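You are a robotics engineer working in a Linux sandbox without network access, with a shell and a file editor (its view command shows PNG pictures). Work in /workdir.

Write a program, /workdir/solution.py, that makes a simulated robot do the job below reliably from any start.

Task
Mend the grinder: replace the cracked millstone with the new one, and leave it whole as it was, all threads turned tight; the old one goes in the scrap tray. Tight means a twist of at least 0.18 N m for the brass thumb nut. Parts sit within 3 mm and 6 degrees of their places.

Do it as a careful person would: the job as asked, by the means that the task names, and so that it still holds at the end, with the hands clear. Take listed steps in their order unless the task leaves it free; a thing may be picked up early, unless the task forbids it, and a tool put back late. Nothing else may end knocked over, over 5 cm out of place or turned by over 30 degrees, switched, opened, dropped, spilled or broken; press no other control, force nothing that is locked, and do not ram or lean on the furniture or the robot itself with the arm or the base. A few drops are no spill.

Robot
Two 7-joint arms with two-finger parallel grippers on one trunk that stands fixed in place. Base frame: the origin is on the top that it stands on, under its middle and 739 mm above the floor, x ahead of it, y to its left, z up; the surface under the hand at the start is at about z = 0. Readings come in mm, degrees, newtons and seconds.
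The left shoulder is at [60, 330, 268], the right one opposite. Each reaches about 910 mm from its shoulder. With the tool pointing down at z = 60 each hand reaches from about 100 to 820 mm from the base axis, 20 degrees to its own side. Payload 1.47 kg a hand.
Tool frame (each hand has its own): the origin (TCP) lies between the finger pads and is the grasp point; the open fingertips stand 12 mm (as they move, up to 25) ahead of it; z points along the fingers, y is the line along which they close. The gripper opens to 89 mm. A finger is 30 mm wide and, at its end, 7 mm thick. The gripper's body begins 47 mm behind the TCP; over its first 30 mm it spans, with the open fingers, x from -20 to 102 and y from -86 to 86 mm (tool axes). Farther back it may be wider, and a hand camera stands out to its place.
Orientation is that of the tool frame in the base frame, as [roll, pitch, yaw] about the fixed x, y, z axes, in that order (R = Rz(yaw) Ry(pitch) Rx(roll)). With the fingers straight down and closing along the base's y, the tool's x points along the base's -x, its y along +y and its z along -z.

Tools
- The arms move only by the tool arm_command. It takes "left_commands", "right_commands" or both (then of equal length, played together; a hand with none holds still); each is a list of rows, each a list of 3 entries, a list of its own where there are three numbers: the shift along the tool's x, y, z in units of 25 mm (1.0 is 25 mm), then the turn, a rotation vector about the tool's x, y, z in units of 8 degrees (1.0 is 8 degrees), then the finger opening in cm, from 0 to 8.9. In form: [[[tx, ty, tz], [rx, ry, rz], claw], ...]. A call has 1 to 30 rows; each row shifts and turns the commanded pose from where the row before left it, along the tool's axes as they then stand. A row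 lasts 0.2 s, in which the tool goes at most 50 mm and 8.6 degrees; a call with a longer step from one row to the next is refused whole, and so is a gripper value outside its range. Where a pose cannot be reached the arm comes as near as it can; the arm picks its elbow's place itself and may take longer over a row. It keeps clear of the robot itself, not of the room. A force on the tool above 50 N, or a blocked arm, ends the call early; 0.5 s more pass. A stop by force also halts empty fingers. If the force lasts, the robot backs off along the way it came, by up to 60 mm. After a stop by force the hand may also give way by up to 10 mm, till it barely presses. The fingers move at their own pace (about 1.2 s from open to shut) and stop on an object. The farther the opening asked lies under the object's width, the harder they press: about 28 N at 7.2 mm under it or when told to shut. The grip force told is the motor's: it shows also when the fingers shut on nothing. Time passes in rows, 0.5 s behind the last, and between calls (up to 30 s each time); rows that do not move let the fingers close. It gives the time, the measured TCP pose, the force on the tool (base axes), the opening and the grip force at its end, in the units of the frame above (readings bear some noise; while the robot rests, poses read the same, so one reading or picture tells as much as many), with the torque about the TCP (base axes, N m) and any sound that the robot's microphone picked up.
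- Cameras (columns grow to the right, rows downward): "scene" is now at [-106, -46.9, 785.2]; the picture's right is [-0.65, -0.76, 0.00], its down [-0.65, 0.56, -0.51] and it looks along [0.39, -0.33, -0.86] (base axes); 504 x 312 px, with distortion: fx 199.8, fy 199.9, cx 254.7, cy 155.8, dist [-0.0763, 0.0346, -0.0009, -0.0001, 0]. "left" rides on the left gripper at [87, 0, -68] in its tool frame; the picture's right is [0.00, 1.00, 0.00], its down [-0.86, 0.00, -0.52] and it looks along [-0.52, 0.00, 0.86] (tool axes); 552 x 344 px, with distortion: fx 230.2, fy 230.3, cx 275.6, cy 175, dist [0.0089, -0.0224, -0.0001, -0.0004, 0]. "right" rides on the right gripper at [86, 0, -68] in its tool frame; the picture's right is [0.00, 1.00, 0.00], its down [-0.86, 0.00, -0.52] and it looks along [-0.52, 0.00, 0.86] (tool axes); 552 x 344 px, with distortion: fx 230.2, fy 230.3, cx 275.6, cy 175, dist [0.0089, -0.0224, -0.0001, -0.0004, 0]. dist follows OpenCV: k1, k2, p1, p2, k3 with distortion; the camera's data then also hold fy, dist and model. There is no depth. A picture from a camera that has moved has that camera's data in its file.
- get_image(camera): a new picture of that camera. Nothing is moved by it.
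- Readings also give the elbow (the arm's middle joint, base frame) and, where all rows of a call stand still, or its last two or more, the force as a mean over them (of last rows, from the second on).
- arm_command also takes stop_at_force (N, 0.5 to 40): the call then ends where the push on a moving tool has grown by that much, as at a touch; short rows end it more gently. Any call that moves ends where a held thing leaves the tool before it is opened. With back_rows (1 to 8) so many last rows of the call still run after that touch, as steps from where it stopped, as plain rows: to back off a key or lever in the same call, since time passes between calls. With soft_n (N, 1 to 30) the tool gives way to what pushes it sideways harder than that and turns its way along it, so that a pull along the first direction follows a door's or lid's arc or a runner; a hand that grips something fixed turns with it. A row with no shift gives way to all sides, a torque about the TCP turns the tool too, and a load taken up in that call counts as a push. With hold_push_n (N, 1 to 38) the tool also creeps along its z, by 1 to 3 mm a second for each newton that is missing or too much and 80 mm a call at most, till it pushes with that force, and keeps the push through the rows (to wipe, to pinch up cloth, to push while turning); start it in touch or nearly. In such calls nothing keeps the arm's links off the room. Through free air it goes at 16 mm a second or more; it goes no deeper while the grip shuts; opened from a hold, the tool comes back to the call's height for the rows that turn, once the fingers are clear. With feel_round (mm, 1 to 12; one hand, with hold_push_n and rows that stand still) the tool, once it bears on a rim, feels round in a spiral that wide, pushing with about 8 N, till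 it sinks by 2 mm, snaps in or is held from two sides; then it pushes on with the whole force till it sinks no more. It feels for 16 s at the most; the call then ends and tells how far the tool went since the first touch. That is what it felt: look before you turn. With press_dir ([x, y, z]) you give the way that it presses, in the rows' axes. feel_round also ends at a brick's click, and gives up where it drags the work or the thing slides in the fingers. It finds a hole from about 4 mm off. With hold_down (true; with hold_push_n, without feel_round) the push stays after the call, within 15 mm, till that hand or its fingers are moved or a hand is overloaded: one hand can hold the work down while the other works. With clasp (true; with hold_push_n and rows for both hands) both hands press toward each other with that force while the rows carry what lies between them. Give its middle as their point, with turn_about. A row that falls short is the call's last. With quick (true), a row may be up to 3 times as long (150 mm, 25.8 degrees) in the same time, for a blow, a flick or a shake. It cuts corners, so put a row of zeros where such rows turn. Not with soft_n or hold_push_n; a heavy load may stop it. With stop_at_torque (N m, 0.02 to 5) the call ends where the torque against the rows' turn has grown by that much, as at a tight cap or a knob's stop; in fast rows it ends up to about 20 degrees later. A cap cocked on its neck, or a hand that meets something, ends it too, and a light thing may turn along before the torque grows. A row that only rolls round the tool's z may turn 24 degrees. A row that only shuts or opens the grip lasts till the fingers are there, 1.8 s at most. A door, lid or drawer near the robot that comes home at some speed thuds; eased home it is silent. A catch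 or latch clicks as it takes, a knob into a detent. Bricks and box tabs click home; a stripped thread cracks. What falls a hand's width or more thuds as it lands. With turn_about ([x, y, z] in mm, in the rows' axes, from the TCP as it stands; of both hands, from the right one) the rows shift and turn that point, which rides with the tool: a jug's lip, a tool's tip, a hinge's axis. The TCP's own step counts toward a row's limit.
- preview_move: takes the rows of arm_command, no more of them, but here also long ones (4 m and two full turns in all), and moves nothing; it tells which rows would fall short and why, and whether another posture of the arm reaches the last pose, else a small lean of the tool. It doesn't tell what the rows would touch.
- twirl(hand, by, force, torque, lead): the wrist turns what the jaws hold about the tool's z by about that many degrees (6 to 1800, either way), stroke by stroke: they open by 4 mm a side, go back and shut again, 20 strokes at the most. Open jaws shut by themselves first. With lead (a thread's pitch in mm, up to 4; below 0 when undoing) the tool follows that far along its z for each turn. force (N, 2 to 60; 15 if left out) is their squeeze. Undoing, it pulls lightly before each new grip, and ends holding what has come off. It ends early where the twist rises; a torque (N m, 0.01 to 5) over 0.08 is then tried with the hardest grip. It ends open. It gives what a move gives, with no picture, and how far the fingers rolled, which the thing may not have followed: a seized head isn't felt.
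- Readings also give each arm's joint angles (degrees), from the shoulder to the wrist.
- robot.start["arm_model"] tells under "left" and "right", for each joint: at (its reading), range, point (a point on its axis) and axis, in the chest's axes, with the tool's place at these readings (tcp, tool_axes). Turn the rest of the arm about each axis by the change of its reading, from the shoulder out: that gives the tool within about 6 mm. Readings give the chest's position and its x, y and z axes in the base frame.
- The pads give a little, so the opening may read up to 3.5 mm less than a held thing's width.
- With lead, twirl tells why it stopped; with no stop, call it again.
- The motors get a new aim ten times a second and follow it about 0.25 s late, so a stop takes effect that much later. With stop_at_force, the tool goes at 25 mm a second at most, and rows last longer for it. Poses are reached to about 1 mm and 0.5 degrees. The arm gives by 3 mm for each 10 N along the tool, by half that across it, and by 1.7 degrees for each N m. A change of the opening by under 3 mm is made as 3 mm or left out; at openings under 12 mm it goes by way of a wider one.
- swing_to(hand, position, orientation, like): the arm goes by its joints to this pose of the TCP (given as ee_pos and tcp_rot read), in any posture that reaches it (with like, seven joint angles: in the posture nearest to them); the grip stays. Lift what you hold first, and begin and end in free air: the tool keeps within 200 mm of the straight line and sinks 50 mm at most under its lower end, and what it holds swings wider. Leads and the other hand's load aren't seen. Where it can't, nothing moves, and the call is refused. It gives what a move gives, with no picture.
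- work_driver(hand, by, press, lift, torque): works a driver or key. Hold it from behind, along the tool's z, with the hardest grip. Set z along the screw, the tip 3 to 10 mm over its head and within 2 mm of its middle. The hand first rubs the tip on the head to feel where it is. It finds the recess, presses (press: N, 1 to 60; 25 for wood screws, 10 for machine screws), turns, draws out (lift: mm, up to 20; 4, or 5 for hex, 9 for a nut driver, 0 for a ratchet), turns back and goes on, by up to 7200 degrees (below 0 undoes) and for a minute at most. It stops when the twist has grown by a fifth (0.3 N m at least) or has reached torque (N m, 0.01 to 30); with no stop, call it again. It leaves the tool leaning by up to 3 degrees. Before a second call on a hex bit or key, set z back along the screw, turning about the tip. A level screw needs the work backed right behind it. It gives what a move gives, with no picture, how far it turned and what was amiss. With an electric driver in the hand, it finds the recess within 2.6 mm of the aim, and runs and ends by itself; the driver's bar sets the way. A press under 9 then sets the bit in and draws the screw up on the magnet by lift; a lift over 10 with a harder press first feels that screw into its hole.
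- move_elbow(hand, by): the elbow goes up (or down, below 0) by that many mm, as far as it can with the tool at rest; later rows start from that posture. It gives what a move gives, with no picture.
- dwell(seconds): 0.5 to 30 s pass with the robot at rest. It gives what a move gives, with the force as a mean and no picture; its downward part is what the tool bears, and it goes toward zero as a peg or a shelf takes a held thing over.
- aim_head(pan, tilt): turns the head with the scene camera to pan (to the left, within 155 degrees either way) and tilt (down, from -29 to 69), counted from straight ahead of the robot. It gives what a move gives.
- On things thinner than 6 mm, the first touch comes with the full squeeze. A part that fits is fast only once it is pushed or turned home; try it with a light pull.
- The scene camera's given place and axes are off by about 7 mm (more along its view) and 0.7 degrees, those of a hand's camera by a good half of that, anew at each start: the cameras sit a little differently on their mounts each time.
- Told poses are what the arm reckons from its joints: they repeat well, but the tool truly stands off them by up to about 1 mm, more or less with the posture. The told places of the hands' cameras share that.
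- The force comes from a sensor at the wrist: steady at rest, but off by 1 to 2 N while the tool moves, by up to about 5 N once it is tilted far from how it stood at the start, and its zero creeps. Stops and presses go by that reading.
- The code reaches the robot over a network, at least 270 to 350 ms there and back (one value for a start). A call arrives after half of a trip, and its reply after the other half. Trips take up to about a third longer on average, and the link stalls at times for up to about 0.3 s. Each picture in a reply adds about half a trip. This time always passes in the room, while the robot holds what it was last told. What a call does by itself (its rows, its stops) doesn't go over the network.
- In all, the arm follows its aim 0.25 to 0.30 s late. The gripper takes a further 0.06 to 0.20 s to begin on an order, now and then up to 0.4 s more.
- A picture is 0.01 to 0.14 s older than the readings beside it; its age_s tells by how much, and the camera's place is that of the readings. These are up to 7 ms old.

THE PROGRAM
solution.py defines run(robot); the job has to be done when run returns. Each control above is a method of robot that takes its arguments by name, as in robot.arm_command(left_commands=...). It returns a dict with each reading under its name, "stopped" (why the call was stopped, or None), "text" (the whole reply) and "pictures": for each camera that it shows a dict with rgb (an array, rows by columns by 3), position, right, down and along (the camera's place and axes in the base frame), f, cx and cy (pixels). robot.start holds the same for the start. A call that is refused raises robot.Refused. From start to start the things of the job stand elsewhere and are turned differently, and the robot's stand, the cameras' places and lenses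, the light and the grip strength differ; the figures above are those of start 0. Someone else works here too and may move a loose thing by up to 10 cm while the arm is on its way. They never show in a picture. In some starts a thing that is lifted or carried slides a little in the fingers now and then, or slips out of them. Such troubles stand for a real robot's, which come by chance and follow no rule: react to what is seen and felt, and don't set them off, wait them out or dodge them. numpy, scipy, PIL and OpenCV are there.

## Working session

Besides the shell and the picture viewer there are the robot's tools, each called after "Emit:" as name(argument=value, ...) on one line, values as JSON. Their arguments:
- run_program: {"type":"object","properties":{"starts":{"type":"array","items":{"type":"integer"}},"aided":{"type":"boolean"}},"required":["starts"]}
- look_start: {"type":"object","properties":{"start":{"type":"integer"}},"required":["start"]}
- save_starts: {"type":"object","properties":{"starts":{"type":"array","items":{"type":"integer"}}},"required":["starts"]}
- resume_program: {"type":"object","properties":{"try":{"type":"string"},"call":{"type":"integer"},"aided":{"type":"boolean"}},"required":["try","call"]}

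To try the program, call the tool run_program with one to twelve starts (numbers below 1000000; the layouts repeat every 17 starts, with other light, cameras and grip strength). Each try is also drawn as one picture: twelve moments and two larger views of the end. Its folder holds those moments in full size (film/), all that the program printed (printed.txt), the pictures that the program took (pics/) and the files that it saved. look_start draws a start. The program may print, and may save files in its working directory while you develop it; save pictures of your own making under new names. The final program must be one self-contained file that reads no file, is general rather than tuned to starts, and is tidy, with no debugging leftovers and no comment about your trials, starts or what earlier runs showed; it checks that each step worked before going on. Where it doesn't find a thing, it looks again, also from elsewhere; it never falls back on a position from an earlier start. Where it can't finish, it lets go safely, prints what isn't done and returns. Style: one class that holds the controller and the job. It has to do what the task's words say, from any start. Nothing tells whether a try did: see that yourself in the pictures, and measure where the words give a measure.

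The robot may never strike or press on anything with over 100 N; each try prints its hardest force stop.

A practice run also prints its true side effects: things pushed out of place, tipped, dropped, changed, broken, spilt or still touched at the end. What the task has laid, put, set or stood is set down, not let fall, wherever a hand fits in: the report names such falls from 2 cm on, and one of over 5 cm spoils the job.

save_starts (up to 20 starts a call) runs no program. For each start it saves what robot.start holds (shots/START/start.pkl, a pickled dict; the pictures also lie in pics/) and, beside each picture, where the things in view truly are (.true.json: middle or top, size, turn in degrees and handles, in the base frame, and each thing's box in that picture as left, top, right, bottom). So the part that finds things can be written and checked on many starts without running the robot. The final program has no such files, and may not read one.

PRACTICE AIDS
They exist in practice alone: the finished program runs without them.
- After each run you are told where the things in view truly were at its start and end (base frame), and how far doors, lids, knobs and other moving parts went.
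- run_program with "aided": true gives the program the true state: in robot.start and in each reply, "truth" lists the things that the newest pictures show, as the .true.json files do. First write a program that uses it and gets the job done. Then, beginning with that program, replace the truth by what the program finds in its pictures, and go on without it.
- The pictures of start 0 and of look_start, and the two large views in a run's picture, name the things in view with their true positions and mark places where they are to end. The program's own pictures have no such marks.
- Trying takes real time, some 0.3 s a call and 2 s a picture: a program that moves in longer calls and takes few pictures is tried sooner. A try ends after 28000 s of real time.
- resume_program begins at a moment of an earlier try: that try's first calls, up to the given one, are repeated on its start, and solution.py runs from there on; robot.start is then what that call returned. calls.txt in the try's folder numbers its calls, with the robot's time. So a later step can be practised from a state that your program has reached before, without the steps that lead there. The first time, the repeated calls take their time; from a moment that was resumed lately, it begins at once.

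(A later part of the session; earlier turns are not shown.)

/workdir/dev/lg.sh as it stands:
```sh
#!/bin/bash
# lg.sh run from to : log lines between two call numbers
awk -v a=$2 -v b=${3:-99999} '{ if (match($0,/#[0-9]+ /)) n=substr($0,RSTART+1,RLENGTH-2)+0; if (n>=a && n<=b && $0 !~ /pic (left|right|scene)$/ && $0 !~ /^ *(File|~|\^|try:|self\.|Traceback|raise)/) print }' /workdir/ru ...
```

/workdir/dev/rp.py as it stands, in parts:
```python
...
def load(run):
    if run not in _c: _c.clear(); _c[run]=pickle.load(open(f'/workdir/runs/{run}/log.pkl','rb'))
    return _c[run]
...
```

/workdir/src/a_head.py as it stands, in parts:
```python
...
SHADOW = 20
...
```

Emit:
run_program(starts=[520,521,523,524,525,7001,23456,65432,111111,424242,777001,900017])

```text
start 520: the program ran to its end; ended at 807 s after 332 calls; force stops 0; side effects: none; picture: runs/046_start520/film.png
truly, at the start (base frame, mm): new millstone middle [247.0, -355.0, 9.0], turned -19.0 degrees; grey runner stone middle [237.0, -159.0, 112.0], turned -45.0 degrees; stone cover middle [237.0, -159.0, 116.0], turned -45.0 degrees; grinder hopper middle [237.0, -159.0, 163.0], turned -45.0 degrees; grinder crank middle [264.0, -186.0, 219.0], turned -45.0 degrees; brass thumb nut middle [237.0, -159.0, 219.0], turned -45.0 degrees; scrap top [535.0, -383.0, 4.0], turned -43.0 degrees; grinder base middle [237.0, -159.0, 109.0], turned -45.0 degrees
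truly, at the end (base frame, mm): new millstone middle [237.0, -158.0, 94.0], turned 35.0 degrees; stone cover middle [238.0, -159.0, 116.0], turned 41.0 degrees; grinder hopper middle [238.0, -159.0, 163.0], turned -44.0 degrees; grinder crank middle [263.0, -185.0, 219.0], turned -45.0 degrees; brass thumb nut middle [237.0, -159.0, 219.0], turned 66.0 degrees; cracked millstone middle [535.0, -382.0, 13.0], turned -120.0 degrees; scrap top [535.0, -383.0, 4.0], turned -43.0 degrees
Trying again, as the cover isn't where it was.

start 521: the program ran to its end; ended at 812 s after 330 calls; force stops 0; side effects: none; picture: runs/046_start521/film.png
truly, at the start (base frame, mm): new millstone middle [161.0, -21.0, 9.0], turned -91.0 degrees; stone cover middle [205.0, 120.0, 116.0], turned -90.0 degrees; grinder hopper middle [205.0, 120.0, 163.0], turned -90.0 degrees; grinder crank middle [205.0, 82.0, 219.0], turned -90.0 degrees; brass thumb nut middle [205.0, 120.0, 219.0], turned -90.0 degrees; scrap top [281.0, -206.0, 4.0], turned -94.0 degrees; grinder leaflet middle [537.0, -118.0, 133.0], turned -99.0 degrees; grinder base middle [205.0, 120.0, 109.0], turned -90.0 degrees
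truly, at the end (base frame, mm): grey runner stone middle [206.0, 121.0, 112.0], turned -55.0 degrees; stone cover middle [206.0, 121.0, 116.0], turned -62.0 degrees; grinder hopper middle [207.0, 122.0, 163.0], turned -63.0 degrees; grinder crank middle [206.0, 83.0, 219.0], turned -91.0 degrees; brass thumb nut middle [206.0, 120.0, 219.0], turned 22.0 degrees; cracked millstone middle [282.0, -207.0, 13.0], turned 95.0 degrees; scrap top [281.0, -206.0, 4.0], turned -94.0 degrees

start 523: the program ran to its end; ended at 893 s after 358 calls; force stops 0; side effects: none; picture: runs/046_start523/film.png
truly, at the start (base frame, mm): new millstone middle [267.0, -45.0, 9.0], turned -120.0 degrees; grey runner stone middle [205.0, 120.0, 112.0], turned -90.0 degrees; stone cover middle [205.0, 120.0, 116.0], turned -90.0 degrees; grinder hopper middle [205.0, 120.0, 163.0], turned -90.0 degrees; grinder crank middle [205.0, 82.0, 219.0], turned -90.0 degrees; brass thumb nut middle [205.0, 120.0, 219.0], turned -90.0 degrees; scrap top [167.0, -194.0, 4.0], turned -70.0 degrees; grinder base middle [205.0, 120.0, 109.0], turned -90.0 degrees; grinder leaflet middle [535.0, -81.0, 133.0], turned -92.0 degrees
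truly, at the end (base frame, mm): grey runner stone middle [206.0, 120.0, 112.0], turned -145.0 degrees; stone cover middle [205.0, 120.0, 116.0], turned -64.0 degrees; grinder hopper middle [205.0, 120.0, 163.0], turned -62.0 degrees; grinder crank middle [205.0, 83.0, 219.0], turned -91.0 degrees; brass thumb nut middle [205.0, 120.0, 219.0], turned 42.0 degrees; cracked millstone middle [168.0, -196.0, 13.0], turned -75.0 degrees; scrap top [167.0, -194.0, 4.0], turned -70.0 degrees
Trying again, as the runner stone slipped out of the fingers.
Trying again, as the runner stone slipped out of the fingers.
Trying again, as the runner stone slipped out of the fingers.

start 524: the program ran to its end; ended at 872 s after 364 calls; force stops 0; side effects: none; picture: runs/046_start524/film.png
truly, at the start (base frame, mm): new millstone middle [343.0, -182.0, 9.0], turned 113.0 degrees; grey runner stone middle [201.0, -124.0, 112.0], turned -45.0 degrees; stone cover middle [201.0, -124.0, 116.0], turned -45.0 degrees; grinder hopper middle [201.0, -124.0, 163.0], turned -45.0 degrees; grinder crank middle [228.0, -150.0, 219.0], turned -45.0 degrees; brass thumb nut middle [201.0, -124.0, 219.0], turned -45.0 degrees; scrap top [422.0, -416.0, 4.0], turned -21.0 degrees; scrap tray middle [422.0, -416.0, 11.0], turned -21.0 degrees; grinder leaflet middle [551.0, -96.0, 133.0], turned -57.0 degrees; grinder base middle [201.0, -124.0, 109.0], turned -45.0 degrees
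truly, at the end (base frame, mm): new millstone middle [202.0, -123.0, 94.0], turned -152.0 degrees; stone cover middle [203.0, -123.0, 116.0], turned -47.0 degrees; grinder hopper middle [203.0, -122.0, 163.0], turned -36.0 degrees; grinder crank middle [228.0, -150.0, 219.0], turned -45.0 degrees; brass thumb nut middle [202.0, -124.0, 219.0], turned 61.0 degrees; cracked millstone middle [420.0, -415.0, 13.0], turned -111.0 degrees; scrap top [422.0, -416.0, 4.0], turned -21.0 degrees
Trying again, as the hopper doesn't go into its seat.

start 525: the program ran to its end; ended at 833 s after 332 calls; force stops 0; side effects: none; picture: runs/046_start525/film.png
truly, at the start (base frame, mm): new millstone middle [214.0, -239.0, 9.0], turned 153.0 degrees; grey runner stone middle [166.0, -88.0, 112.0], turned -45.0 degrees; stone cover middle [166.0, -88.0, 116.0], turned -45.0 degrees; grinder hopper middle [166.0, -88.0, 163.0], turned -45.0 degrees; grinder crank middle [193.0, -115.0, 219.0], turned -45.0 degrees; brass thumb nut middle [166.0, -88.0, 219.0], turned -45.0 degrees; scrap top [392.0, -384.0, 4.0], turned -27.0 degrees
truly, at the end (base frame, mm): new millstone middle [166.0, -87.0, 94.0], turned -141.0 degrees; stone cover middle [167.0, -87.0, 116.0], turned -36.0 degrees; grinder hopper middle [166.0, -87.0, 163.0], turned -100.0 degrees; grinder crank middle [193.0, -115.0, 219.0], turned -46.0 degrees; brass thumb nut middle [166.0, -88.0, 219.0], turned 75.0 degrees; cracked millstone middle [391.0, -383.0, 13.0], turned -121.0 degrees; scrap top [392.0, -384.0, 4.0], turned -27.0 degrees

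start 7001: the program ran to its end; ended at 849 s after 342 calls; force stops 0; side effects: none; picture: runs/046_start7001/film.png
truly, at the start (base frame, mm): new millstone middle [343.0, -182.0, 9.0], turned 113.0 degrees; grey runner stone middle [201.0, -124.0, 112.0], turned -45.0 degrees; stone cover middle [201.0, -124.0, 116.0], turned -45.0 degrees; grinder hopper middle [201.0, -124.0, 163.0], turned -45.0 degrees; grinder crank middle [228.0, -150.0, 219.0], turned -45.0 degrees; brass thumb nut middle [201.0, -124.0, 219.0], turned -45.0 degrees; scrap top [422.0, -416.0, 4.0], turned -21.0 degrees; grinder leaflet middle [551.0, -96.0, 133.0], turned -57.0 degrees; scrap tray middle [422.0, -416.0, 11.0], turned -21.0 degrees; grinder base middle [201.0, -124.0, 109.0], turned -45.0 degrees
truly, at the end (base frame, mm): new millstone middle [202.0, -122.0, 94.0], turned -151.0 degrees; stone cover middle [202.0, -122.0, 116.0], turned -47.0 degrees; grinder hopper middle [202.0, -122.0, 163.0], turned -38.0 degrees; grinder crank middle [228.0, -150.0, 219.0], turned -45.0 degrees; brass thumb nut middle [202.0, -124.0, 219.0], turned 55.0 degrees; cracked millstone middle [424.0, -418.0, 13.0], turned -111.0 degrees; scrap top [422.0, -416.0, 4.0], turned -21.0 degrees

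start 23456: the program ran to its end; ended at 824 s after 331 calls; force stops 0; side effects: none; picture: runs/046_start23456/film.png
truly, at the start (base frame, mm): new millstone middle [267.0, -45.0, 9.0], turned -120.0 degrees; stone cover middle [205.0, 120.0, 116.0], turned -90.0 degrees; grinder hopper middle [205.0, 120.0, 163.0], turned -90.0 degrees; grinder crank middle [205.0, 82.0, 219.0], turned -90.0 degrees; brass thumb nut middle [205.0, 120.0, 219.0], turned -90.0 degrees; scrap top [167.0, -194.0, 4.0], turned -70.0 degrees; grinder leaflet middle [535.0, -81.0, 133.0], turned -92.0 degrees; grinder base middle [205.0, 120.0, 109.0], turned -90.0 degrees
truly, at the end (base frame, mm): grey runner stone middle [207.0, 121.0, 112.0], turned -60.0 degrees; stone cover middle [207.0, 121.0, 116.0], turned -65.0 degrees; grinder hopper middle [207.0, 121.0, 163.0], turned -59.0 degrees; grinder crank middle [206.0, 83.0, 219.0], turned -91.0 degrees; brass thumb nut middle [206.0, 121.0, 219.0], turned 23.0 degrees; cracked millstone middle [166.0, -193.0, 13.0], turned -85.0 degrees; scrap top [167.0, -194.0, 4.0], turned -70.0 degrees

start 65432: the program ran to its end; ended at 967 s after 370 calls; force stops 0; side effects: none; picture: runs/046_start65432/film.png
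truly, at the start (base frame, mm): new millstone middle [202.0, 16.0, 9.0], turned -159.0 degrees; grey runner stone middle [155.0, 170.0, 112.0], turned -90.0 degrees; stone cover middle [155.0, 170.0, 116.0], turned -90.0 degrees; grinder hopper middle [155.0, 170.0, 163.0], turned -90.0 degrees; grinder crank middle [155.0, 132.0, 219.0], turned -90.0 degrees; brass thumb nut middle [155.0, 170.0, 219.0], turned -90.0 degrees; scrap top [80.0, -170.0, 4.0], turned -85.0 degrees; grinder leaflet middle [500.0, -70.0, 133.0], turned -98.0 degrees
truly, at the end (base frame, mm): stone cover middle [155.0, 169.0, 116.0], turned -59.0 degrees; grinder hopper middle [156.0, 169.0, 163.0], turned -64.0 degrees; grinder crank middle [155.0, 131.0, 216.0], turned -90.0 degrees; brass thumb nut middle [144.0, -42.0, 8.0], turned -128.0 degrees; cracked millstone middle [79.0, -171.0, 13.0], turned -31.0 degrees; scrap top [80.0, -170.0, 4.0], turned -85.0 degrees
Trying again, as the nut slipped out of the fingers.
Trying again, as the nut slipped out of the fingers.
Trying again, as the nut slipped out of the fingers.
Trying again, as the nut slipped out of the fingers.
Trying again, as the nut slipped out of the fingers.
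Stopped, as the nut slipped out of the fingers. Not done: the nut isn't on the grinder.

start 111111: the program ran to its end; ended at 811 s after 338 calls; force stops 0; side effects: none; picture: runs/046_start111111/film.png
truly, at the start (base frame, mm): new millstone middle [202.0, 16.0, 9.0], turned -159.0 degrees; grey runner stone middle [155.0, 170.0, 112.0], turned -90.0 degrees; stone cover middle [155.0, 170.0, 116.0], turned -90.0 degrees; grinder hopper middle [155.0, 170.0, 163.0], turned -90.0 degrees; grinder crank middle [155.0, 132.0, 219.0], turned -90.0 degrees; brass thumb nut middle [155.0, 170.0, 219.0], turned -90.0 degrees; scrap top [80.0, -170.0, 4.0], turned -85.0 degrees; grinder leaflet middle [500.0, -70.0, 133.0], turned -98.0 degrees
truly, at the end (base frame, mm): grey runner stone middle [156.0, 171.0, 112.0], turned -68.0 degrees; stone cover middle [156.0, 170.0, 116.0], turned -61.0 degrees; grinder hopper middle [157.0, 169.0, 163.0], turned -69.0 degrees; grinder crank middle [155.0, 133.0, 219.0], turned -91.0 degrees; brass thumb nut middle [155.0, 170.0, 219.0], turned -153.0 degrees; cracked millstone middle [79.0, -171.0, 13.0], turned -21.0 degrees; scrap top [80.0, -170.0, 4.0], turned -85.0 degrees

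start 424242: the program ran to its end; ended at 809 s after 334 calls; force stops 0; side effects: none; picture: runs/046_start424242/film.png
truly, at the start (base frame, mm): new millstone middle [195.0, -338.0, 9.0], turned -61.0 degrees; stone cover middle [166.0, -159.0, 116.0], turned -45.0 degrees; grinder hopper middle [166.0, -159.0, 163.0], turned -45.0 degrees; grinder crank middle [193.0, -186.0, 219.0], turned -45.0 degrees; brass thumb nut middle [166.0, -159.0, 219.0], turned -45.0 degrees; scrap top [326.0, -490.0, 4.0], turned -29.0 degrees; grinder leaflet middle [507.0, -252.0, 133.0], turned -40.0 degrees; scrap tray middle [326.0, -490.0, 11.0], turned -29.0 degrees
truly, at the end (base frame, mm): new millstone middle [167.0, -158.0, 94.0], turned -13.0 degrees; stone cover middle [167.0, -159.0, 116.0], turned -51.0 degrees; grinder hopper middle [167.0, -159.0, 163.0], turned -46.0 degrees; grinder crank middle [193.0, -185.0, 219.0], turned -45.0 degrees; brass thumb nut middle [166.0, -159.0, 219.0], turned 70.0 degrees; cracked millstone middle [324.0, -488.0, 13.0], turned -134.0 degrees; scrap top [326.0, -490.0, 4.0], turned -29.0 degrees

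start 777001: the program ran to its end; ended at 826 s after 334 calls; force stops 0; side effects: none; picture: runs/046_start777001/film.png
truly, at the start (base frame, mm): new millstone middle [202.0, 16.0, 9.0], turned -159.0 degrees; grey runner stone middle [155.0, 170.0, 112.0], turned -90.0 degrees; stone cover middle [155.0, 170.0, 116.0], turned -90.0 degrees; grinder hopper middle [155.0, 170.0, 163.0], turned -90.0 degrees; grinder crank middle [155.0, 132.0, 219.0], turned -90.0 degrees; brass thumb nut middle [155.0, 170.0, 219.0], turned -90.0 degrees; scrap top [80.0, -170.0, 4.0], turned -85.0 degrees; grinder leaflet middle [500.0, -70.0, 133.0], turned -98.0 degrees; grinder base middle [155.0, 170.0, 109.0], turned -90.0 degrees
truly, at the end (base frame, mm): grey runner stone middle [158.0, 170.0, 112.0], turned -61.0 degrees; stone cover middle [158.0, 170.0, 116.0], turned -60.0 degrees; grinder hopper middle [157.0, 170.0, 163.0], turned -57.0 degrees; grinder crank middle [157.0, 132.0, 219.0], turned -90.0 degrees; brass thumb nut middle [157.0, 170.0, 219.0], turned 41.0 degrees; cracked millstone middle [80.0, -171.0, 13.0], turned -20.0 degrees; scrap top [80.0, -170.0, 4.0], turned -85.0 degrees

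start 900017: the program ran to its end; ended at 845 s after 337 calls; force stops 0; side effects: none; picture: runs/046_start900017/film.png
truly, at the start (base frame, mm): new millstone middle [375.0, -282.0, 9.0], turned -149.0 degrees; stone cover middle [201.0, -194.0, 116.0], turned -45.0 degrees; grinder hopper middle [201.0, -194.0, 163.0], turned -45.0 degrees; grinder crank middle [228.0, -221.0, 219.0], turned -45.0 degrees; brass thumb nut middle [201.0, -194.0, 219.0], turned -45.0 degrees; scrap top [254.0, -442.0, 4.0], turned 174.0 degrees; grinder leaflet middle [525.0, -161.0, 133.0], turned -44.0 degrees; scrap tray middle [254.0, -442.0, 11.0], turned 174.0 degrees; grinder base middle [201.0, -194.0, 109.0], turned -45.0 degrees
truly, at the end (base frame, mm): new millstone middle [202.0, -194.0, 94.0], turned -60.0 degrees; stone cover middle [203.0, -194.0, 116.0], turned -42.0 degrees; grinder hopper middle [203.0, -195.0, 163.0], turned -49.0 degrees; grinder crank middle [228.0, -221.0, 219.0], turned -46.0 degrees; brass thumb nut middle [202.0, -194.0, 219.0], turned 73.0 degrees; cracked millstone middle [257.0, -443.0, 13.0], turned -108.0 degrees; scrap top [254.0, -442.0, 4.0], turned 174.0 degrees
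Trying again, as the runner stone slipped out of the fingers.
```

```bash
cd /workdir
tail -105 runs/046_start65432/calls.txt | awk '{printf "%s:%s:%s  ", $1,$2,substr($4,1,3)} END{print ""}'; ls runs/046_start65432/pics | grep png | tail -32 | tr '\n' ' '; cat dev/mont.py
```

```text
266:681.1:arm  267:681.5:get  268:683.7:arm  269:687.6:arm  270:692.7:arm  271:693.1:get  272:695.8:arm  273:699.4:arm  274:700.9:arm  275:704.6:arm  276:705.0:get  277:710.9:arm  278:711.3:get  279:715.9:arm  280:716.2:get  281:720.4:arm  282:720.8:get  283:722.2:arm  284:724.0:arm  285:727.9:arm  286:733.2:arm  287:736.0:arm  288:737.8:arm  289:740.1:arm  290:740.5:get  291:746.8:arm  292:751.4:arm  293:751.8:get  294:760.0:arm  295:765.1:arm  296:766.7:mov  297:767.1:get  298:771.4:arm  299:771.8:get  300:773.8:arm  301:777.5:arm  302:784.0:arm  303:784.3:get  304:787.0:arm  305:791.2:arm  306:792.7:arm  307:796.7:arm  308:797.1:get  309:801.8:arm  310:806.9:arm  311:812.1:arm  312:812.5:get  313:818.1:arm  314:823.2:arm  315:827.2:arm  316:827.7:get  317:831.8:arm  318:832.2:get  319:834.4:arm  320:838.1:arm  321:848.5:arm  322:849.9:mov  323:850.2:get  324:852.5:arm  325:856.3:arm  326:857.8:arm  327:861.5:arm  328:861.9:get  329:867.7:arm  330:869.1:mov  331:869.5:get  332:874.1:arm  333:874.5:get  334:875.9:arm  335:877.6:arm  336:881.4:arm  337:886.7:arm  338:887.1:get  339:889.5:arm  340:893.2:arm  341:894.8:arm  342:898.5:arm  343:898.9:get  344:903.6:arm  345:904.0:get  346:908.7:arm  347:909.1:get  348:911.1:arm  349:915.0:arm  350:925.3:arm  351:927.2:arm  352:930.0:arm  353:931.4:mov  354:931.7:get  355:937.7:arm  356:938.0:get  357:940.6:arm  358:941.0:get  359:945.2:arm  360:945.7:get  361:947.1:arm  362:948.8:arm  363:950.9:arm  364:952.9:arm  365:955.2:arm  366:958.0:arm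  367:959.5:mov  368:959.8:get  369:961.5:arm  370:966.5:arm  
301_left.png 307_left.png 309_left.png 311_left.png 313_left.png 318_left.png 323_left.png 325_left.png 327_left.png 329_left.png 338_left.png 341_left.png 346_left.png 348_left.png 352_left.png 357_left.png 362_right.png 366_left.png 368_left.png 374_left.png 379_left.png 382_left.png 384_left.png 389_left.png 395_left.png 397_left.png 399_left.png 406_left.png 408_left.png 410_left.png 413_left.png 421_left.png import sys,cv2,numpy as np
out=sys.argv[1]; cols=int(sys.argv[2]); sc=float(sys.argv[3]); fs=sys.argv[4:]
ims=[]
for f in fs:
    im=cv2.imread(f); o=np.zeros((344,552,3),np.uint8); im=im[:344,:552]; o[:im.shape[0],:im.shape[1]]=im
    o=cv2.resize(o,None,fx=sc,fy=sc,interpolation=cv2.INTER_CUBIC if sc>1 else cv2.INTER_AREA)
    cv2.putText(o,f.split('/')[-1][:-4],(4,14),0,0.45,(0,255,255),1); ims.append(o)
while len(ims)%cols: ims.append(np.zeros_like(ims[0]))
cv2.imwrite(out,np.vstack([np.hstack(ims[i:i+cols]) for i in range(0,len(ims),cols)]))
```

View /workdir/runs/046_start65432/film.png

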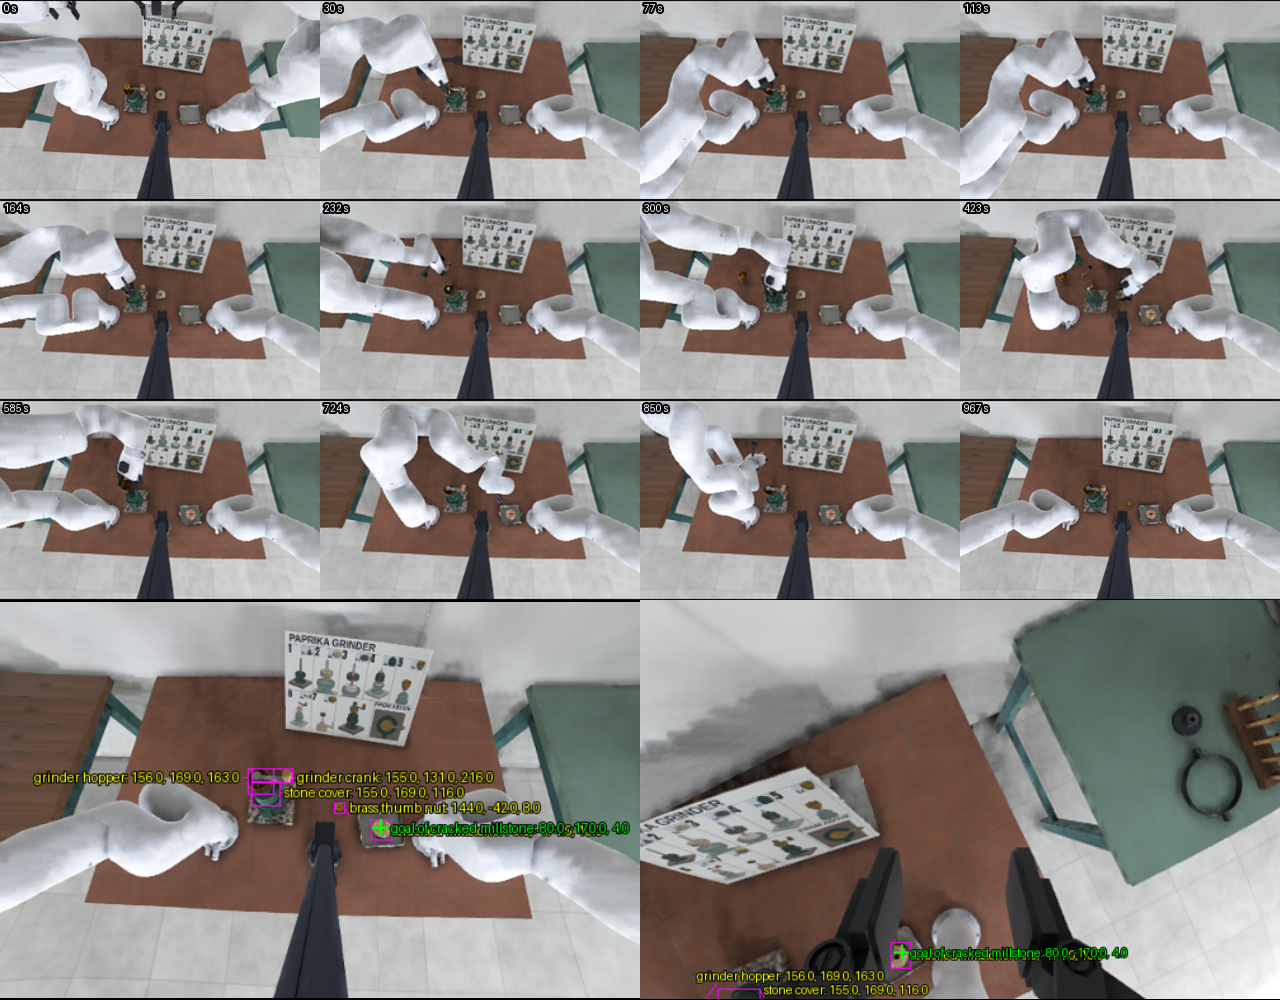

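```bash
cd /workdir/runs/046_start65432/pics && ls *.png | wc -l && python ../../../dev/mont.py /workdir/view/b.png 6 0.45 $(ls *_left.png *_right.png | sort -n | tail -42) && python - <<'E'
import glob,json,numpy as np
fs=sorted(glob.glob('*_[lr]*.json'),key=lambda f:int(f.split('_')[0]))[-42:]
for f in fs:
    j=json.load(open(f)); R=np.transpose([j['right'],j['down'],j['along']]); p=np.array(j['position'])
    t=p+R@np.array([0,86.5*.857-68*.515,86.5*.515+68*.857]); z=R@np.array([0,-.515,.857])
    print(f[:5],t.round().astype(int),'lean',round(float(np.degrees(np.arccos(-z[2])))),end=' | ')
E
sed -n 225,266p ../calls.txt | awk '{printf "%s:%s:%s  ", $1,$2,substr($4,1,3)} END{print ""}'
```

```text
88
264_l [310 397  59] lean 38 | 268_l [155 168 291] lean 38 | 271_l [156 167 244] lean 39 | 275_l [155 169 239] lean 38 | 279_l [341 279  96] lean 1 | 281_l [340 280  27] lean 1 | 287_l [155 171 275] lean 1 | 293_l [154 169 270] lean 1 | 296_l [268 210 100] lean 19 | 299_l [269 210 102] lean 38 | 301_l [270 211  31] lean 38 | 307_l [235 210 270] lean 19 | 309_l [271 207 101] lean 19 | 311_l [273 211 102] lean 38 | 313_l [273 212  31] lean 38 | 318_l [237 -57  98] lean 52 | 323_l [236 -57  97] lean 52 | 325_l [272 -58 101] lean 28 | 327_l [260 -45 102] lean 28 | 329_l [255 -46  33] lean 28 | 338_l [301 -79 270] lean 19 | 341_l [ 375 -107  100] lean 19 | 346_l [ 360 -107  100] lean 52 | 348_l [ 363 -106   29] lean 52 | 352_l [353 256 102] lean 38 | 357_l [352 257 104] lean 38 | 362_r [332 245 103] lean 29 | 366_l [332 246 101] lean 28 | 368_l [333 245  32] lean 28 | 374_l [443 283  83] lean 56 | 379_l [442 283  96] lean 56 | 382_l [462 280 101] lean 38 | 384_l [466 281  32] lean 38 | 389_l [268   1  88] lean 52 | 395_l [267   1  96] lean 52 | 397_l [289  14 102] lean 28 | 399_l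 [289  16  31] lean 28 | 406_l [263  -4 270] lean 19 | 408_l [141 -25 101] lean 28 | 410_l [140 -29 101] lean 19 | 413_l [140 -29  31] lean 19 | 421_l [131 -22 270] lean 19 | 225:581.9:get  226:585.4:arm  227:585.8:get  228:592.0:arm  229:593.6:arm  230:596.5:arm  231:596.9:get  232:600.5:arm  233:607.3:arm  234:608.9:mov  235:609.3:get  236:613.5:arm  237:613.9:get  238:615.3:arm  239:617.0:arm  240:621.0:arm  241:625.0:arm  242:625.4:get  243:630.2:arm  244:632.2:arm  245:637.3:arm  246:638.8:arm  247:641.8:arm  248:642.1:get  249:643.9:arm  250:648.8:arm  251:649.1:get  252:651.6:arm  253:652.0:get  254:656.4:arm  255:656.8:get  256:658.8:arm  257:660.8:arm  258:662.8:arm  259:665.3:arm  260:668.4:arm  261:668.8:get  262:672.9:arm  263:673.4:get  264:676.3:arm  265:676.7:get  266:681.1:arm  
```

View /workdir/view/b.png

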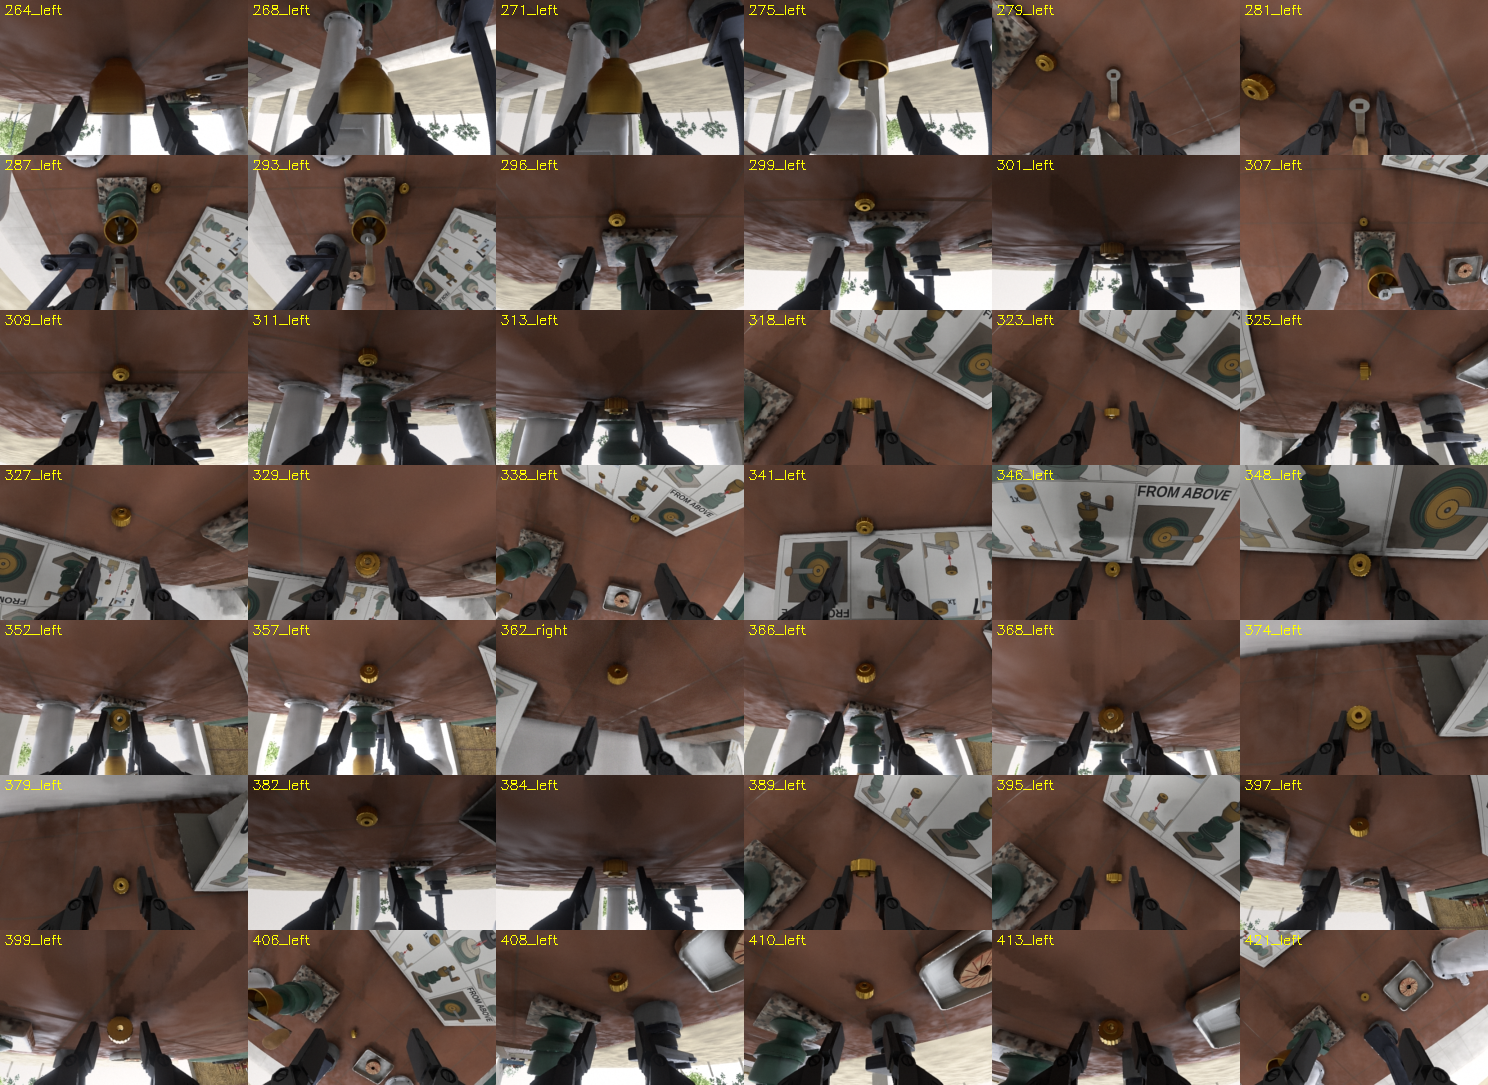

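```bash
cd /workdir/runs/046_start65432/pics && python - <<'E'
import cv2,numpy as np,glob
T=[]
for n in (296,301,309,313,318,323,325,327,329,341,346,348,352,357,362,366,368,374,379,382,384,389,395,397,399,408,410,413):
    f=glob.glob(f'{n}_*.png')[0]; im=cv2.imread(f); b=cv2.GaussianBlur(im.astype(np.float32),(0,0),1)+6
    m=((np.log(b[...,1]/b[...,0])>0.6)&(np.log(b[...,2]/b[...,1])<0.6)).astype(np.float32); m[:,:220]=0; m[:,335:]=0; m[:70]=0; m[265:]=0
    y,x=np.unravel_index(cv2.blur(m,(31,31)).argmax(),m.shape)
    c=cv2.resize(np.clip(im[y-40:y+40,x-40:x+40]*1.6,0,255).astype(np.uint8),None,fx=2.6,fy=2.6,interpolation=cv2.INTER_CUBIC); cv2.putText(c,str(n),(3,14),0,0.5,(255,255,255),1); T.append(c)
cv2.imwrite('/workdir/view/b.png',np.vstack([np.hstack(T[i:i+7]) for i in range(0,28,7)]))
E
cat /workdir/dev/tail.py; cat /workdir/dev/lf.sh; cat /workdir/dev/hdrop.py
```

```text
# ---------------------------------------------------------------- DEV ONLY
import pickle, traceback, time, copy
np.set_printoptions(precision=1, suppress=True, linewidth=220)
RESUME = None


class Proxy:
    def __init__(s, robot, replay=None):
        s.r = robot; s.Refused = robot.Refused; s.start = replay[0][2] if replay else robot.start
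        s.log = [('start', {}, s.start)]; s.replay = replay or []; s.f = open('log.txt', 'w'); s.depth = 0
        s.truth = {}; s.ctx = []; s.pics = 0; s.note(s.start); s.t = 0

    def note(s, rep):
        for x in rep.get('truth', []) or []: s.truth[x['name']] = x

    def w(s, *a):
        print('  ' * s.depth + ' '.join(str(x) for x in a), file=s.f, flush=True)

    def __getattr__(s, name):
        def f(**kw):
            n = len(s.log)
            if n < len(s.replay):
                nm, k0, rep = s.replay[n]
                assert nm == name, (n, nm, name)
                if isinstance(rep, str):
                    s.log.append((name, kw, rep)); raise s.Refused(rep)
            else:
                try: rep = getattr(s.r, name)(**kw)
                except s.Refused as e:
                    s.log.append((name, kw, str(e))); s.w(f'#{n}', name, 'REFUSED', e); raise
            s.log.append((name, kw, rep)); s.note(rep)
            h = kw.get('hand') or ('left' if 'left_commands' in kw else 'right')
            if name == 'get_image': s.w(f'#{n} pic', kw['camera']); return rep
            s.t = rep['time_s']
            opts = {k: (len(v) if k.endswith('commands') else v) for k, v in kw.items() if k not in ('hand', 'position', 'orientation', 'like')}
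            R = Rotation.from_euler('xyz', rep[h + '_tcp_rot'], degrees=True).as_matrix()
            yl = np.array([wrap(heading(R[:, 1]) + 90), np.degrees(np.arctan2(-R[2, 0], -R[2, 2])), np.degrees(np.arcsin(R[2, 1]))])
            s.w(f'#{n} {s.t:.0f}s', name.replace('arm_command', 'cmd'), h[0], ' '.join(f'{k.replace("left_commands", "n").replace("right_commands", "n")}={v}' for k, v in opts.items()), np.array(rep[h + '_ee_pos']), yl,
                'F', np.array(rep[h + '_ft_force']), 'Tz', rep[h + '_ft_torque'][2], 'op', rep[h + '_opening'], 'STOP ' + rep['stopped'][:(60 if name == 'arm_command' else 300)] if rep['stopped'] else '')
            extra = [l for l in rep['text'].split('\n') if l and not l.startswith(('left_', 'right_', 'chest', 'head', 'time_s', 'truth', 'stopped', 'Stopped'))]
            if extra and (name != 'arm_command' or 'sound' in ' '.join(extra) or 'feel_round' in kw): s.w('    ', ' | '.join(extra)[:400])
            return rep
        return f


TRUE = dict(base='grinder base', tray='scrap', nut='brass thumb nut')


def true_pose(P, name):
    t = P.truth.get(TRUE.get(name, name)) or next((v for k, v in P.truth.items() if name in k), None)
    if not t: return None
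    if name == 'tray': return np.r_[t['top'][:2], 0], t['yaw'], 0
    return np.array(t['centre']) - [0, 0, t['size'][2] / 2], t['yaw'], t.get('tilt')


def versus(P, name, pose, job, hand=None):
    t = true_pose(P, name)
    text = f'{name} at {pose[0]} yaw {heading(pose[1][:, 0]):.1f} tilt {tilt_of(pose):.1f}'
    if t is None: return text
    centre = pose[0] + pose[1] @ [37.5, 0, 20] - 20 * UP if name == 'crank' else pose[0]
    if name not in ('base', 'tray', 'crank'):
        half = middle_of(name)[2]; centre = pose[0] + half * (pose[1][:, 2] - UP)
    d = (centre - t[0]) @ turn(job.stance(hand or job.busy)[3] * UP)
    return text + f' ERR {d} true yaw {t[1]} tilt {t[2]}'


def snapshot(job):
    d = copy.deepcopy({k: v for k, v in vars(job).items() if k not in ('robot', 'room', 'arms', 'state')})
    d['state'] = {k: v for k, v in job.state.items() if k.startswith(('left', 'right'))}
    return d


def restore(job, P):
    old = pickle.load(open(f'/workdir/runs/{RESUME[0]}/log.pkl', 'rb')); L = old['log']
    P.ctx = [c for c in old['ctx'] if c['call'] <= RESUME[1]]; keep = list(P.ctx)
    S = [n for n, e in enumerate(L) if e[0] == 'get_image' and e[1]['camera'] == 'scene'][:2]; views = []
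    for n in range(1, S[-1] + 1):
        if isinstance(L[n][2], dict): job.state.update(L[n][2])
        if any(0 <= s - n < 3 for s in S): P.log = L[:n]; views.append(job.look(L[n][1]['camera']))
    job.places = [c for c in keep if c['fn'] == 'find'][2]['after']['places']; job.map_room(views)
    d = copy.deepcopy(keep[-1]['after']); job.state.update(d.pop('state')); vars(job).update(d)
    for e in L[:RESUME[1] + 1]:
        if isinstance(e[2], dict): P.note(e[2]); job.state.update({k: v for k, v in e[2].items() if k != 'pictures'})
    P.log = L[:RESUME[1] + 1]; P.ctx = keep
    job.scrapped = OLD in job.places and apart(job.places[OLD][0], job.tray_floor()) < 20
    GrinderJob.get_ready = lambda job: None


def run(robot):
    replay = None
    if RESUME: replay = pickle.load(open(f'/workdir/runs/{RESUME[0]}/log.pkl', 'rb'))['log'][:RESUME[1] + 1]
    P = Proxy(robot, replay)
    g = globals(); last = {}
    for fn in ('fit', 'search'):
        def wrapf(fn, f0):
            def f(*a, **k):
                r = f0(*a, **k); last[fn[0]] = max(round(float(r[1]), 2), last.get(fn[0], 0)); return r
            return f
        g[fn] = wrapf(fn, g[fn])
    def trace(name):
        f0 = getattr(GrinderJob, name)
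        def f(self, *a, **k):
            vis = name.startswith('locate') or name in ('find', 'calibrate')
            what = 'base' if name == 'locate_base' else self.held.name if name == 'locate_load' else self.stack[-1] if name == 'locate_top' else a[0] if vis else None
            if not vis: P.w('>', name, *[x for x in a if isinstance(x, (str, int, float, list))], self.held.name if self.held else self.stack[-1] if name == 'take_off' else ''); P.depth += 1
            else: before = snapshot(self); last.clear()
            t0 = time.process_time()
            try: r = f0(self, *a, **k)
            except Exception as e:
                if not getattr(e, 'told', 0): P.w('!!', name, repr(e), last if vis else ''); P.notes.append(f'#{len(P.log) - 1} {e}'); e.told = 1
                raise
            finally:
                if not vis: P.depth -= 1
                else: P.ctx.append(dict(fn=name, what=what, call=len(P.log) - 1, args=[x for x in a if isinstance(x, (str, int, float))], truth=dict(P.truth), before=before, after=snapshot(self)))
            if name == 'calibrate': P.w('= mount', what, self.mounts[what][0][0], round(self.mounts[what][1], 2), last)
            elif name == 'find' and not r: P.w('= find', what, 'NOT FOUND', last)
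            elif vis:
                pose = compose(a[0].tool, self.held.pose) if name == 'locate_load' else r if name == 'locate_top' else self.places[what]
                P.ctx[-1]['result'] = pose
                P.w('=', name, versus(P, what, pose, self), last, f'off {self.held.pose[0]} lean {resting_lean(self.held.pose[1][:, 2]):.1f}' if name == 'locate_load' else '', f'{time.process_time() - t0:.1f}s')
            if name == 'choose_station': P.w('= station', self.worker, round(self.station_yaw))
            if name == 'choose_grip': P.w('= grip', r.hand, r.stance, round(r.room), round(r.merit))
            return r
        setattr(GrinderJob, name, f)
    for name in dir(GrinderJob):
        if name.startswith('locate') or name in TRACED: trace(name)
    job = GrinderJob(P); t0 = time.process_time(); P.notes = []
    if RESUME: restore(job, P)
    if HOOK: HOOK(job, P)
    try: job.run()
    except Exception:
        P.w(traceback.format_exc()); print(traceback.format_exc()[-300:])
    finally:
        pickle.dump(dict(log=P.log, ctx=P.ctx), open('log.pkl', 'wb'))
        print('calls', len(P.log), 'time', P.t, 'cpu', round(time.process_time() - t0), 'tight', job.tight, '|'.join(P.notes).replace('the ', '').replace(" isn't where it was", '?').replace(' millstone', '')[:260])


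HOOK = None
TRACED = 'drag find calibrate seek back_off abandon_load inspect choose_station choose_grip take_off park scrap pick put_on set_down unscrew screw_down feel_in regain leave approach'.split()
#!/bin/bash
W=175 /workdir/dev/lg.sh "$@" | sed -E 's/yaw [-0-9.]+ tilt 0.0 //; s/ [0-9.]+s$//; s/ Tz [-0-9.]+//; s/ cmd / /; s/: the force on the tool cha.*/ force/; s/ ty [-0-9.]+ tilt 0 / /; s/.match.: /m/; s/.fit.: /f/'
def HOOK(job, P):
    """Practice only: let go of carried parts at random moments, to test the recovery."""
    rng = np.random.default_rng(int(abs(P.start['right_ee_pos'][0] * 10)) + SEED)
    left = dict.fromkeys((*BUILDING, OLD), 0)
    for name in rng.choice(list(left), DROPS, replace=False): left[name] = 1
    rows0 = GrinderJob.rows
    def rows(self, hand, steps, **options):
        steps = np.array(steps, float); held = self.held
        if held and left[held.name] and np.abs(steps[:, :3]).sum() > 40 and options.get('stop_at_force', 12) == 12 and rng.random() < (CHANCE if options else 0.6):
            left[held.name] = 0; k = rng.integers(1, len(steps) + 1)
            cmds = [[(s[:3] / 25).tolist(), (s[3:] / 8).tolist(), 0.0] for s in steps[:k]] + [[[0, 0, 0], [0, 0, 0], (GRIPS[held.name][0] + 5) / 10]]
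            self.busy = hand; self.state.update(P.arm_command(**{f'{hand}_commands': cmds}))
            origin, axes = self.load_pose(); P.w('DROP', held.name, origin)
            self.places[held.name] = upright(origin * [1, 1, 0], heading(axes[:, 0]))
            self.held, self.claw[hand] = None, wide(held.name)
            self.stray(held.name, 'DROP')
        return rows0(self, hand, steps, **options)
    GrinderJob.rows = rows
SEED, DROPS, CHANCE = 1, 4, 0.08
```

View /workdir/view/b.png

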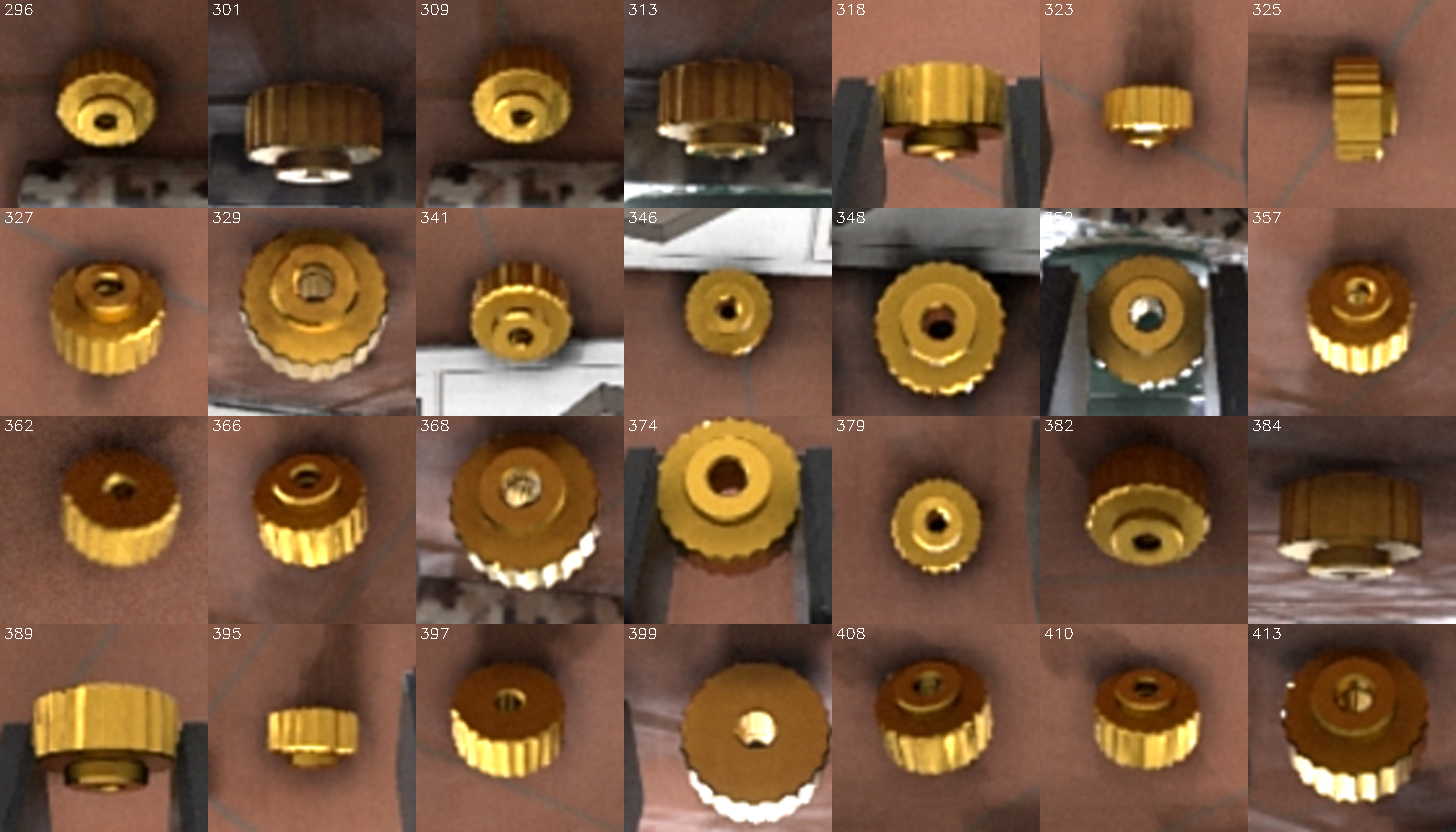

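```bash
cd /workdir && cat dev/rp.py | head -60; grep -l wrong_way_round dev/*.py; ls runs | awk -F_ '{print $1}' | sort | uniq -c | tr '\n' ' '; ls runs/*/log.pkl | awk -F/ '{print $2}' | awk -F_ '{print $1}' | uniq -c | tr '\n' ' '; cat runs/046_start65432/pics/329_left.json | head -c 900
```

```text
"""Replay helpers: contexts of the locate calls of a dev run.  rp.py scale run:call,call[b|t|l]"""
import sys,pickle,copy,re; sys.path[:0]=['/workdir/dev']
exec(open('/workdir/src/a_head.py').read()+open('/workdir/src/b_job.py').read())
np.set_printoptions(precision=1, suppress=True, linewidth=220)
_t=open('/workdir/dev/tail.py').read(); exec(_t[_t.index('TRUE ='):_t.index('def run(robot)')])
class Fake:
    Refused=ValueError
    def __init__(s,start): s.start=start; s.next=None
    def get_image(s,camera): return s.next
_c={}
def load(run):
    if run not in _c: _c.clear(); _c[run]=pickle.load(open(f'/workdir/runs/{run}/log.pkl','rb'))
    return _c[run]
def setup(run,c,when='before',room=False):
    L=load(run)['log']; r=Fake(L[0][2]); j=GrinderJob(r); d=copy.deepcopy(c[when])
    j.state.update(d.pop('state')); vars(j).update(d)
    if room:
        V=[]; keep=j.places; st=dict(j.state); held=j.held; j.held=None; offs=copy.deepcopy(j.offsets)
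        j.places=[x for x in load(run)['ctx'] if x['fn']=='find'][2]['after']['places']; stack=j.stack; j.stack=['base',*STRIPPING[::-1]]
        S=[n for n,e in enumerate(L) if e[0]=='get_image' and e[1]['camera']=='scene'][:2]
        for n in range(1,S[-1]+1):
            if isinstance(L[n][2],dict): j.state.update(L[n][2])
            if any(0<=s-n<3 for s in S): r.next=L[n][2]; V.append(j.look(L[n][1]['camera']))
        j.map_room(V); j.places=keep; j.state=st; j.held=held; j.stack=stack; j.offsets=offs
    n=c['call']
    while L[n][0]!='get_image': n-=1
    r.next=L[n][2]; r.truth=c['truth']; return j,j.look(L[n][1]['camera']),r
def ctx_at(run,call,fn=None):
    return [c for c in load(run)['ctx'] if c['call']<=call and (fn is None or c['fn']==fn)][-1]
def overlay(v,items,sc=4,size=(70,70),centre=None,gam=0.6,flip=True,sp=2.5,txt=''):
    allp=[]
    for shape,pose in items:
        P,_=in_sight(without(v,'load'),shape,pose,sp); allp.append(project(v,P@pose[1].T+pose[0]))
    c=((allp[0].min(0)+allp[0].max(0))/2 if len(allp[0]) else np.array([276,172.])) if centre is None else centre
    M=np.array([[-sc,0,sc*(size[0]+c[0])],[0,-sc,sc*(size[1]+c[1])]],float)
    im=cv2.warpAffine((255*(v.rgb[...,::-1]/255.)**gam).astype(np.uint8),M,(int(2*sc*size[0]),int(2*sc*size[1])),flags=cv2.INTER_CUBIC)
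    for q,col in zip(allp,[(255,255,0),(0,0,255),(0,255,0)]):
        for u in q@M[:,:2].T+M[:,2]: cv2.circle(im,(int(round(u[0])),int(round(u[1]))),1,col,-1)
    cv2.putText(im,txt,(4,14),0,0.5,(0,255,255),1)
    return im
def save(ims,cols):
    while len(ims)%cols: ims.append(ims[0]*0)
    cv2.imwrite('/workdir/view/b.png',np.vstack([np.hstack(ims[i:i+cols]) for i in range(0,len(ims),cols)]))
def show(run,c,sc=3,size=(80,80),prior=False):
    j,v,r=setup(run,c); items=[]; name=c['what']
    shape=stacked(j.stack,['base']) if name=='base' else stacked(j.stack,[name],-SEATS[name]) if c['fn']=='locate_top' else SHAPES[name]
    if 'result' in c: items.append((shape,c['result']))
    if prior or not items:
        p=j.load_pose() if c['fn']=='locate_load' else (j.places['base'][0]+(SEATS[name]+j.proud)*UP,j.places['base'][1]) if c['fn']=='locate_top' else j.places.get(name)
        if p is not None: items.append((shape,p))
    if not items: items=[(shape,upright([0,0,0]))]
    return overlay(v,items,sc,size,txt=f"{run} #{c['call']} {c['fn']} {name}")
if __name__=='__main__':
    ims=[]; sc=float(sys.argv[1]); 
    for a in sys.argv[2:]:
        run,calls=a.split(':')
        for k in calls.split(','):
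            for c in load(run)['ctx']:
                if c['fn']!='calibrate' and c['call']==int(re.sub('[a-z]','',k)) and (k[-1].isdigit() or (c['fn']+'_____t')[7]==k[-1]): ims.append(show(run,c,sc,(240/sc,240/sc)))
    save(ims,min(3,len(ims)))
      1 002       1 003       1 004       1 005       1 006       1 007       1 008       1 009       1 010       1 011       1 012       9 013       8 014       2 015       2 016       4 017      10 018       2 019       1 020       1 021       8 022       1 023      10 024       1 025       1 026       1 027       6 028      10 029      12 030       1 034       1 035       1 036       5 037      12 038      12 039       1 040      12 041      12 042       1 043       8 044      12 045      12 046       1 002       1 003       1 004       1 005       1 006       1 007       1 008       1 009       1 010       1 011       1 012       9 013       8 014       2 016       4 017      10 018       2 019       1 020       1 021       8 022       1 023      10 024       1 026       1 027       6 028      10 029      12 030       1 034       1 035       1 036       5 037      12 038      12 039       1 040       1 043       8 044 {"position": [160.5, -99.0, 52.0], "right": [-0.4941, 0.8694, -0.0007], "down": [0.4473, 0.2549, 0.8573], "along": [0.7455, 0.4232, -0.5149], "f": 230.2, "cx": 275.6, "cy": 175.0, "fy": 230.3, "dist": [0.0089, -0.0224, -0.0001, -0.0004, 0], "model": "radial", "age_s": 0.107}
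```

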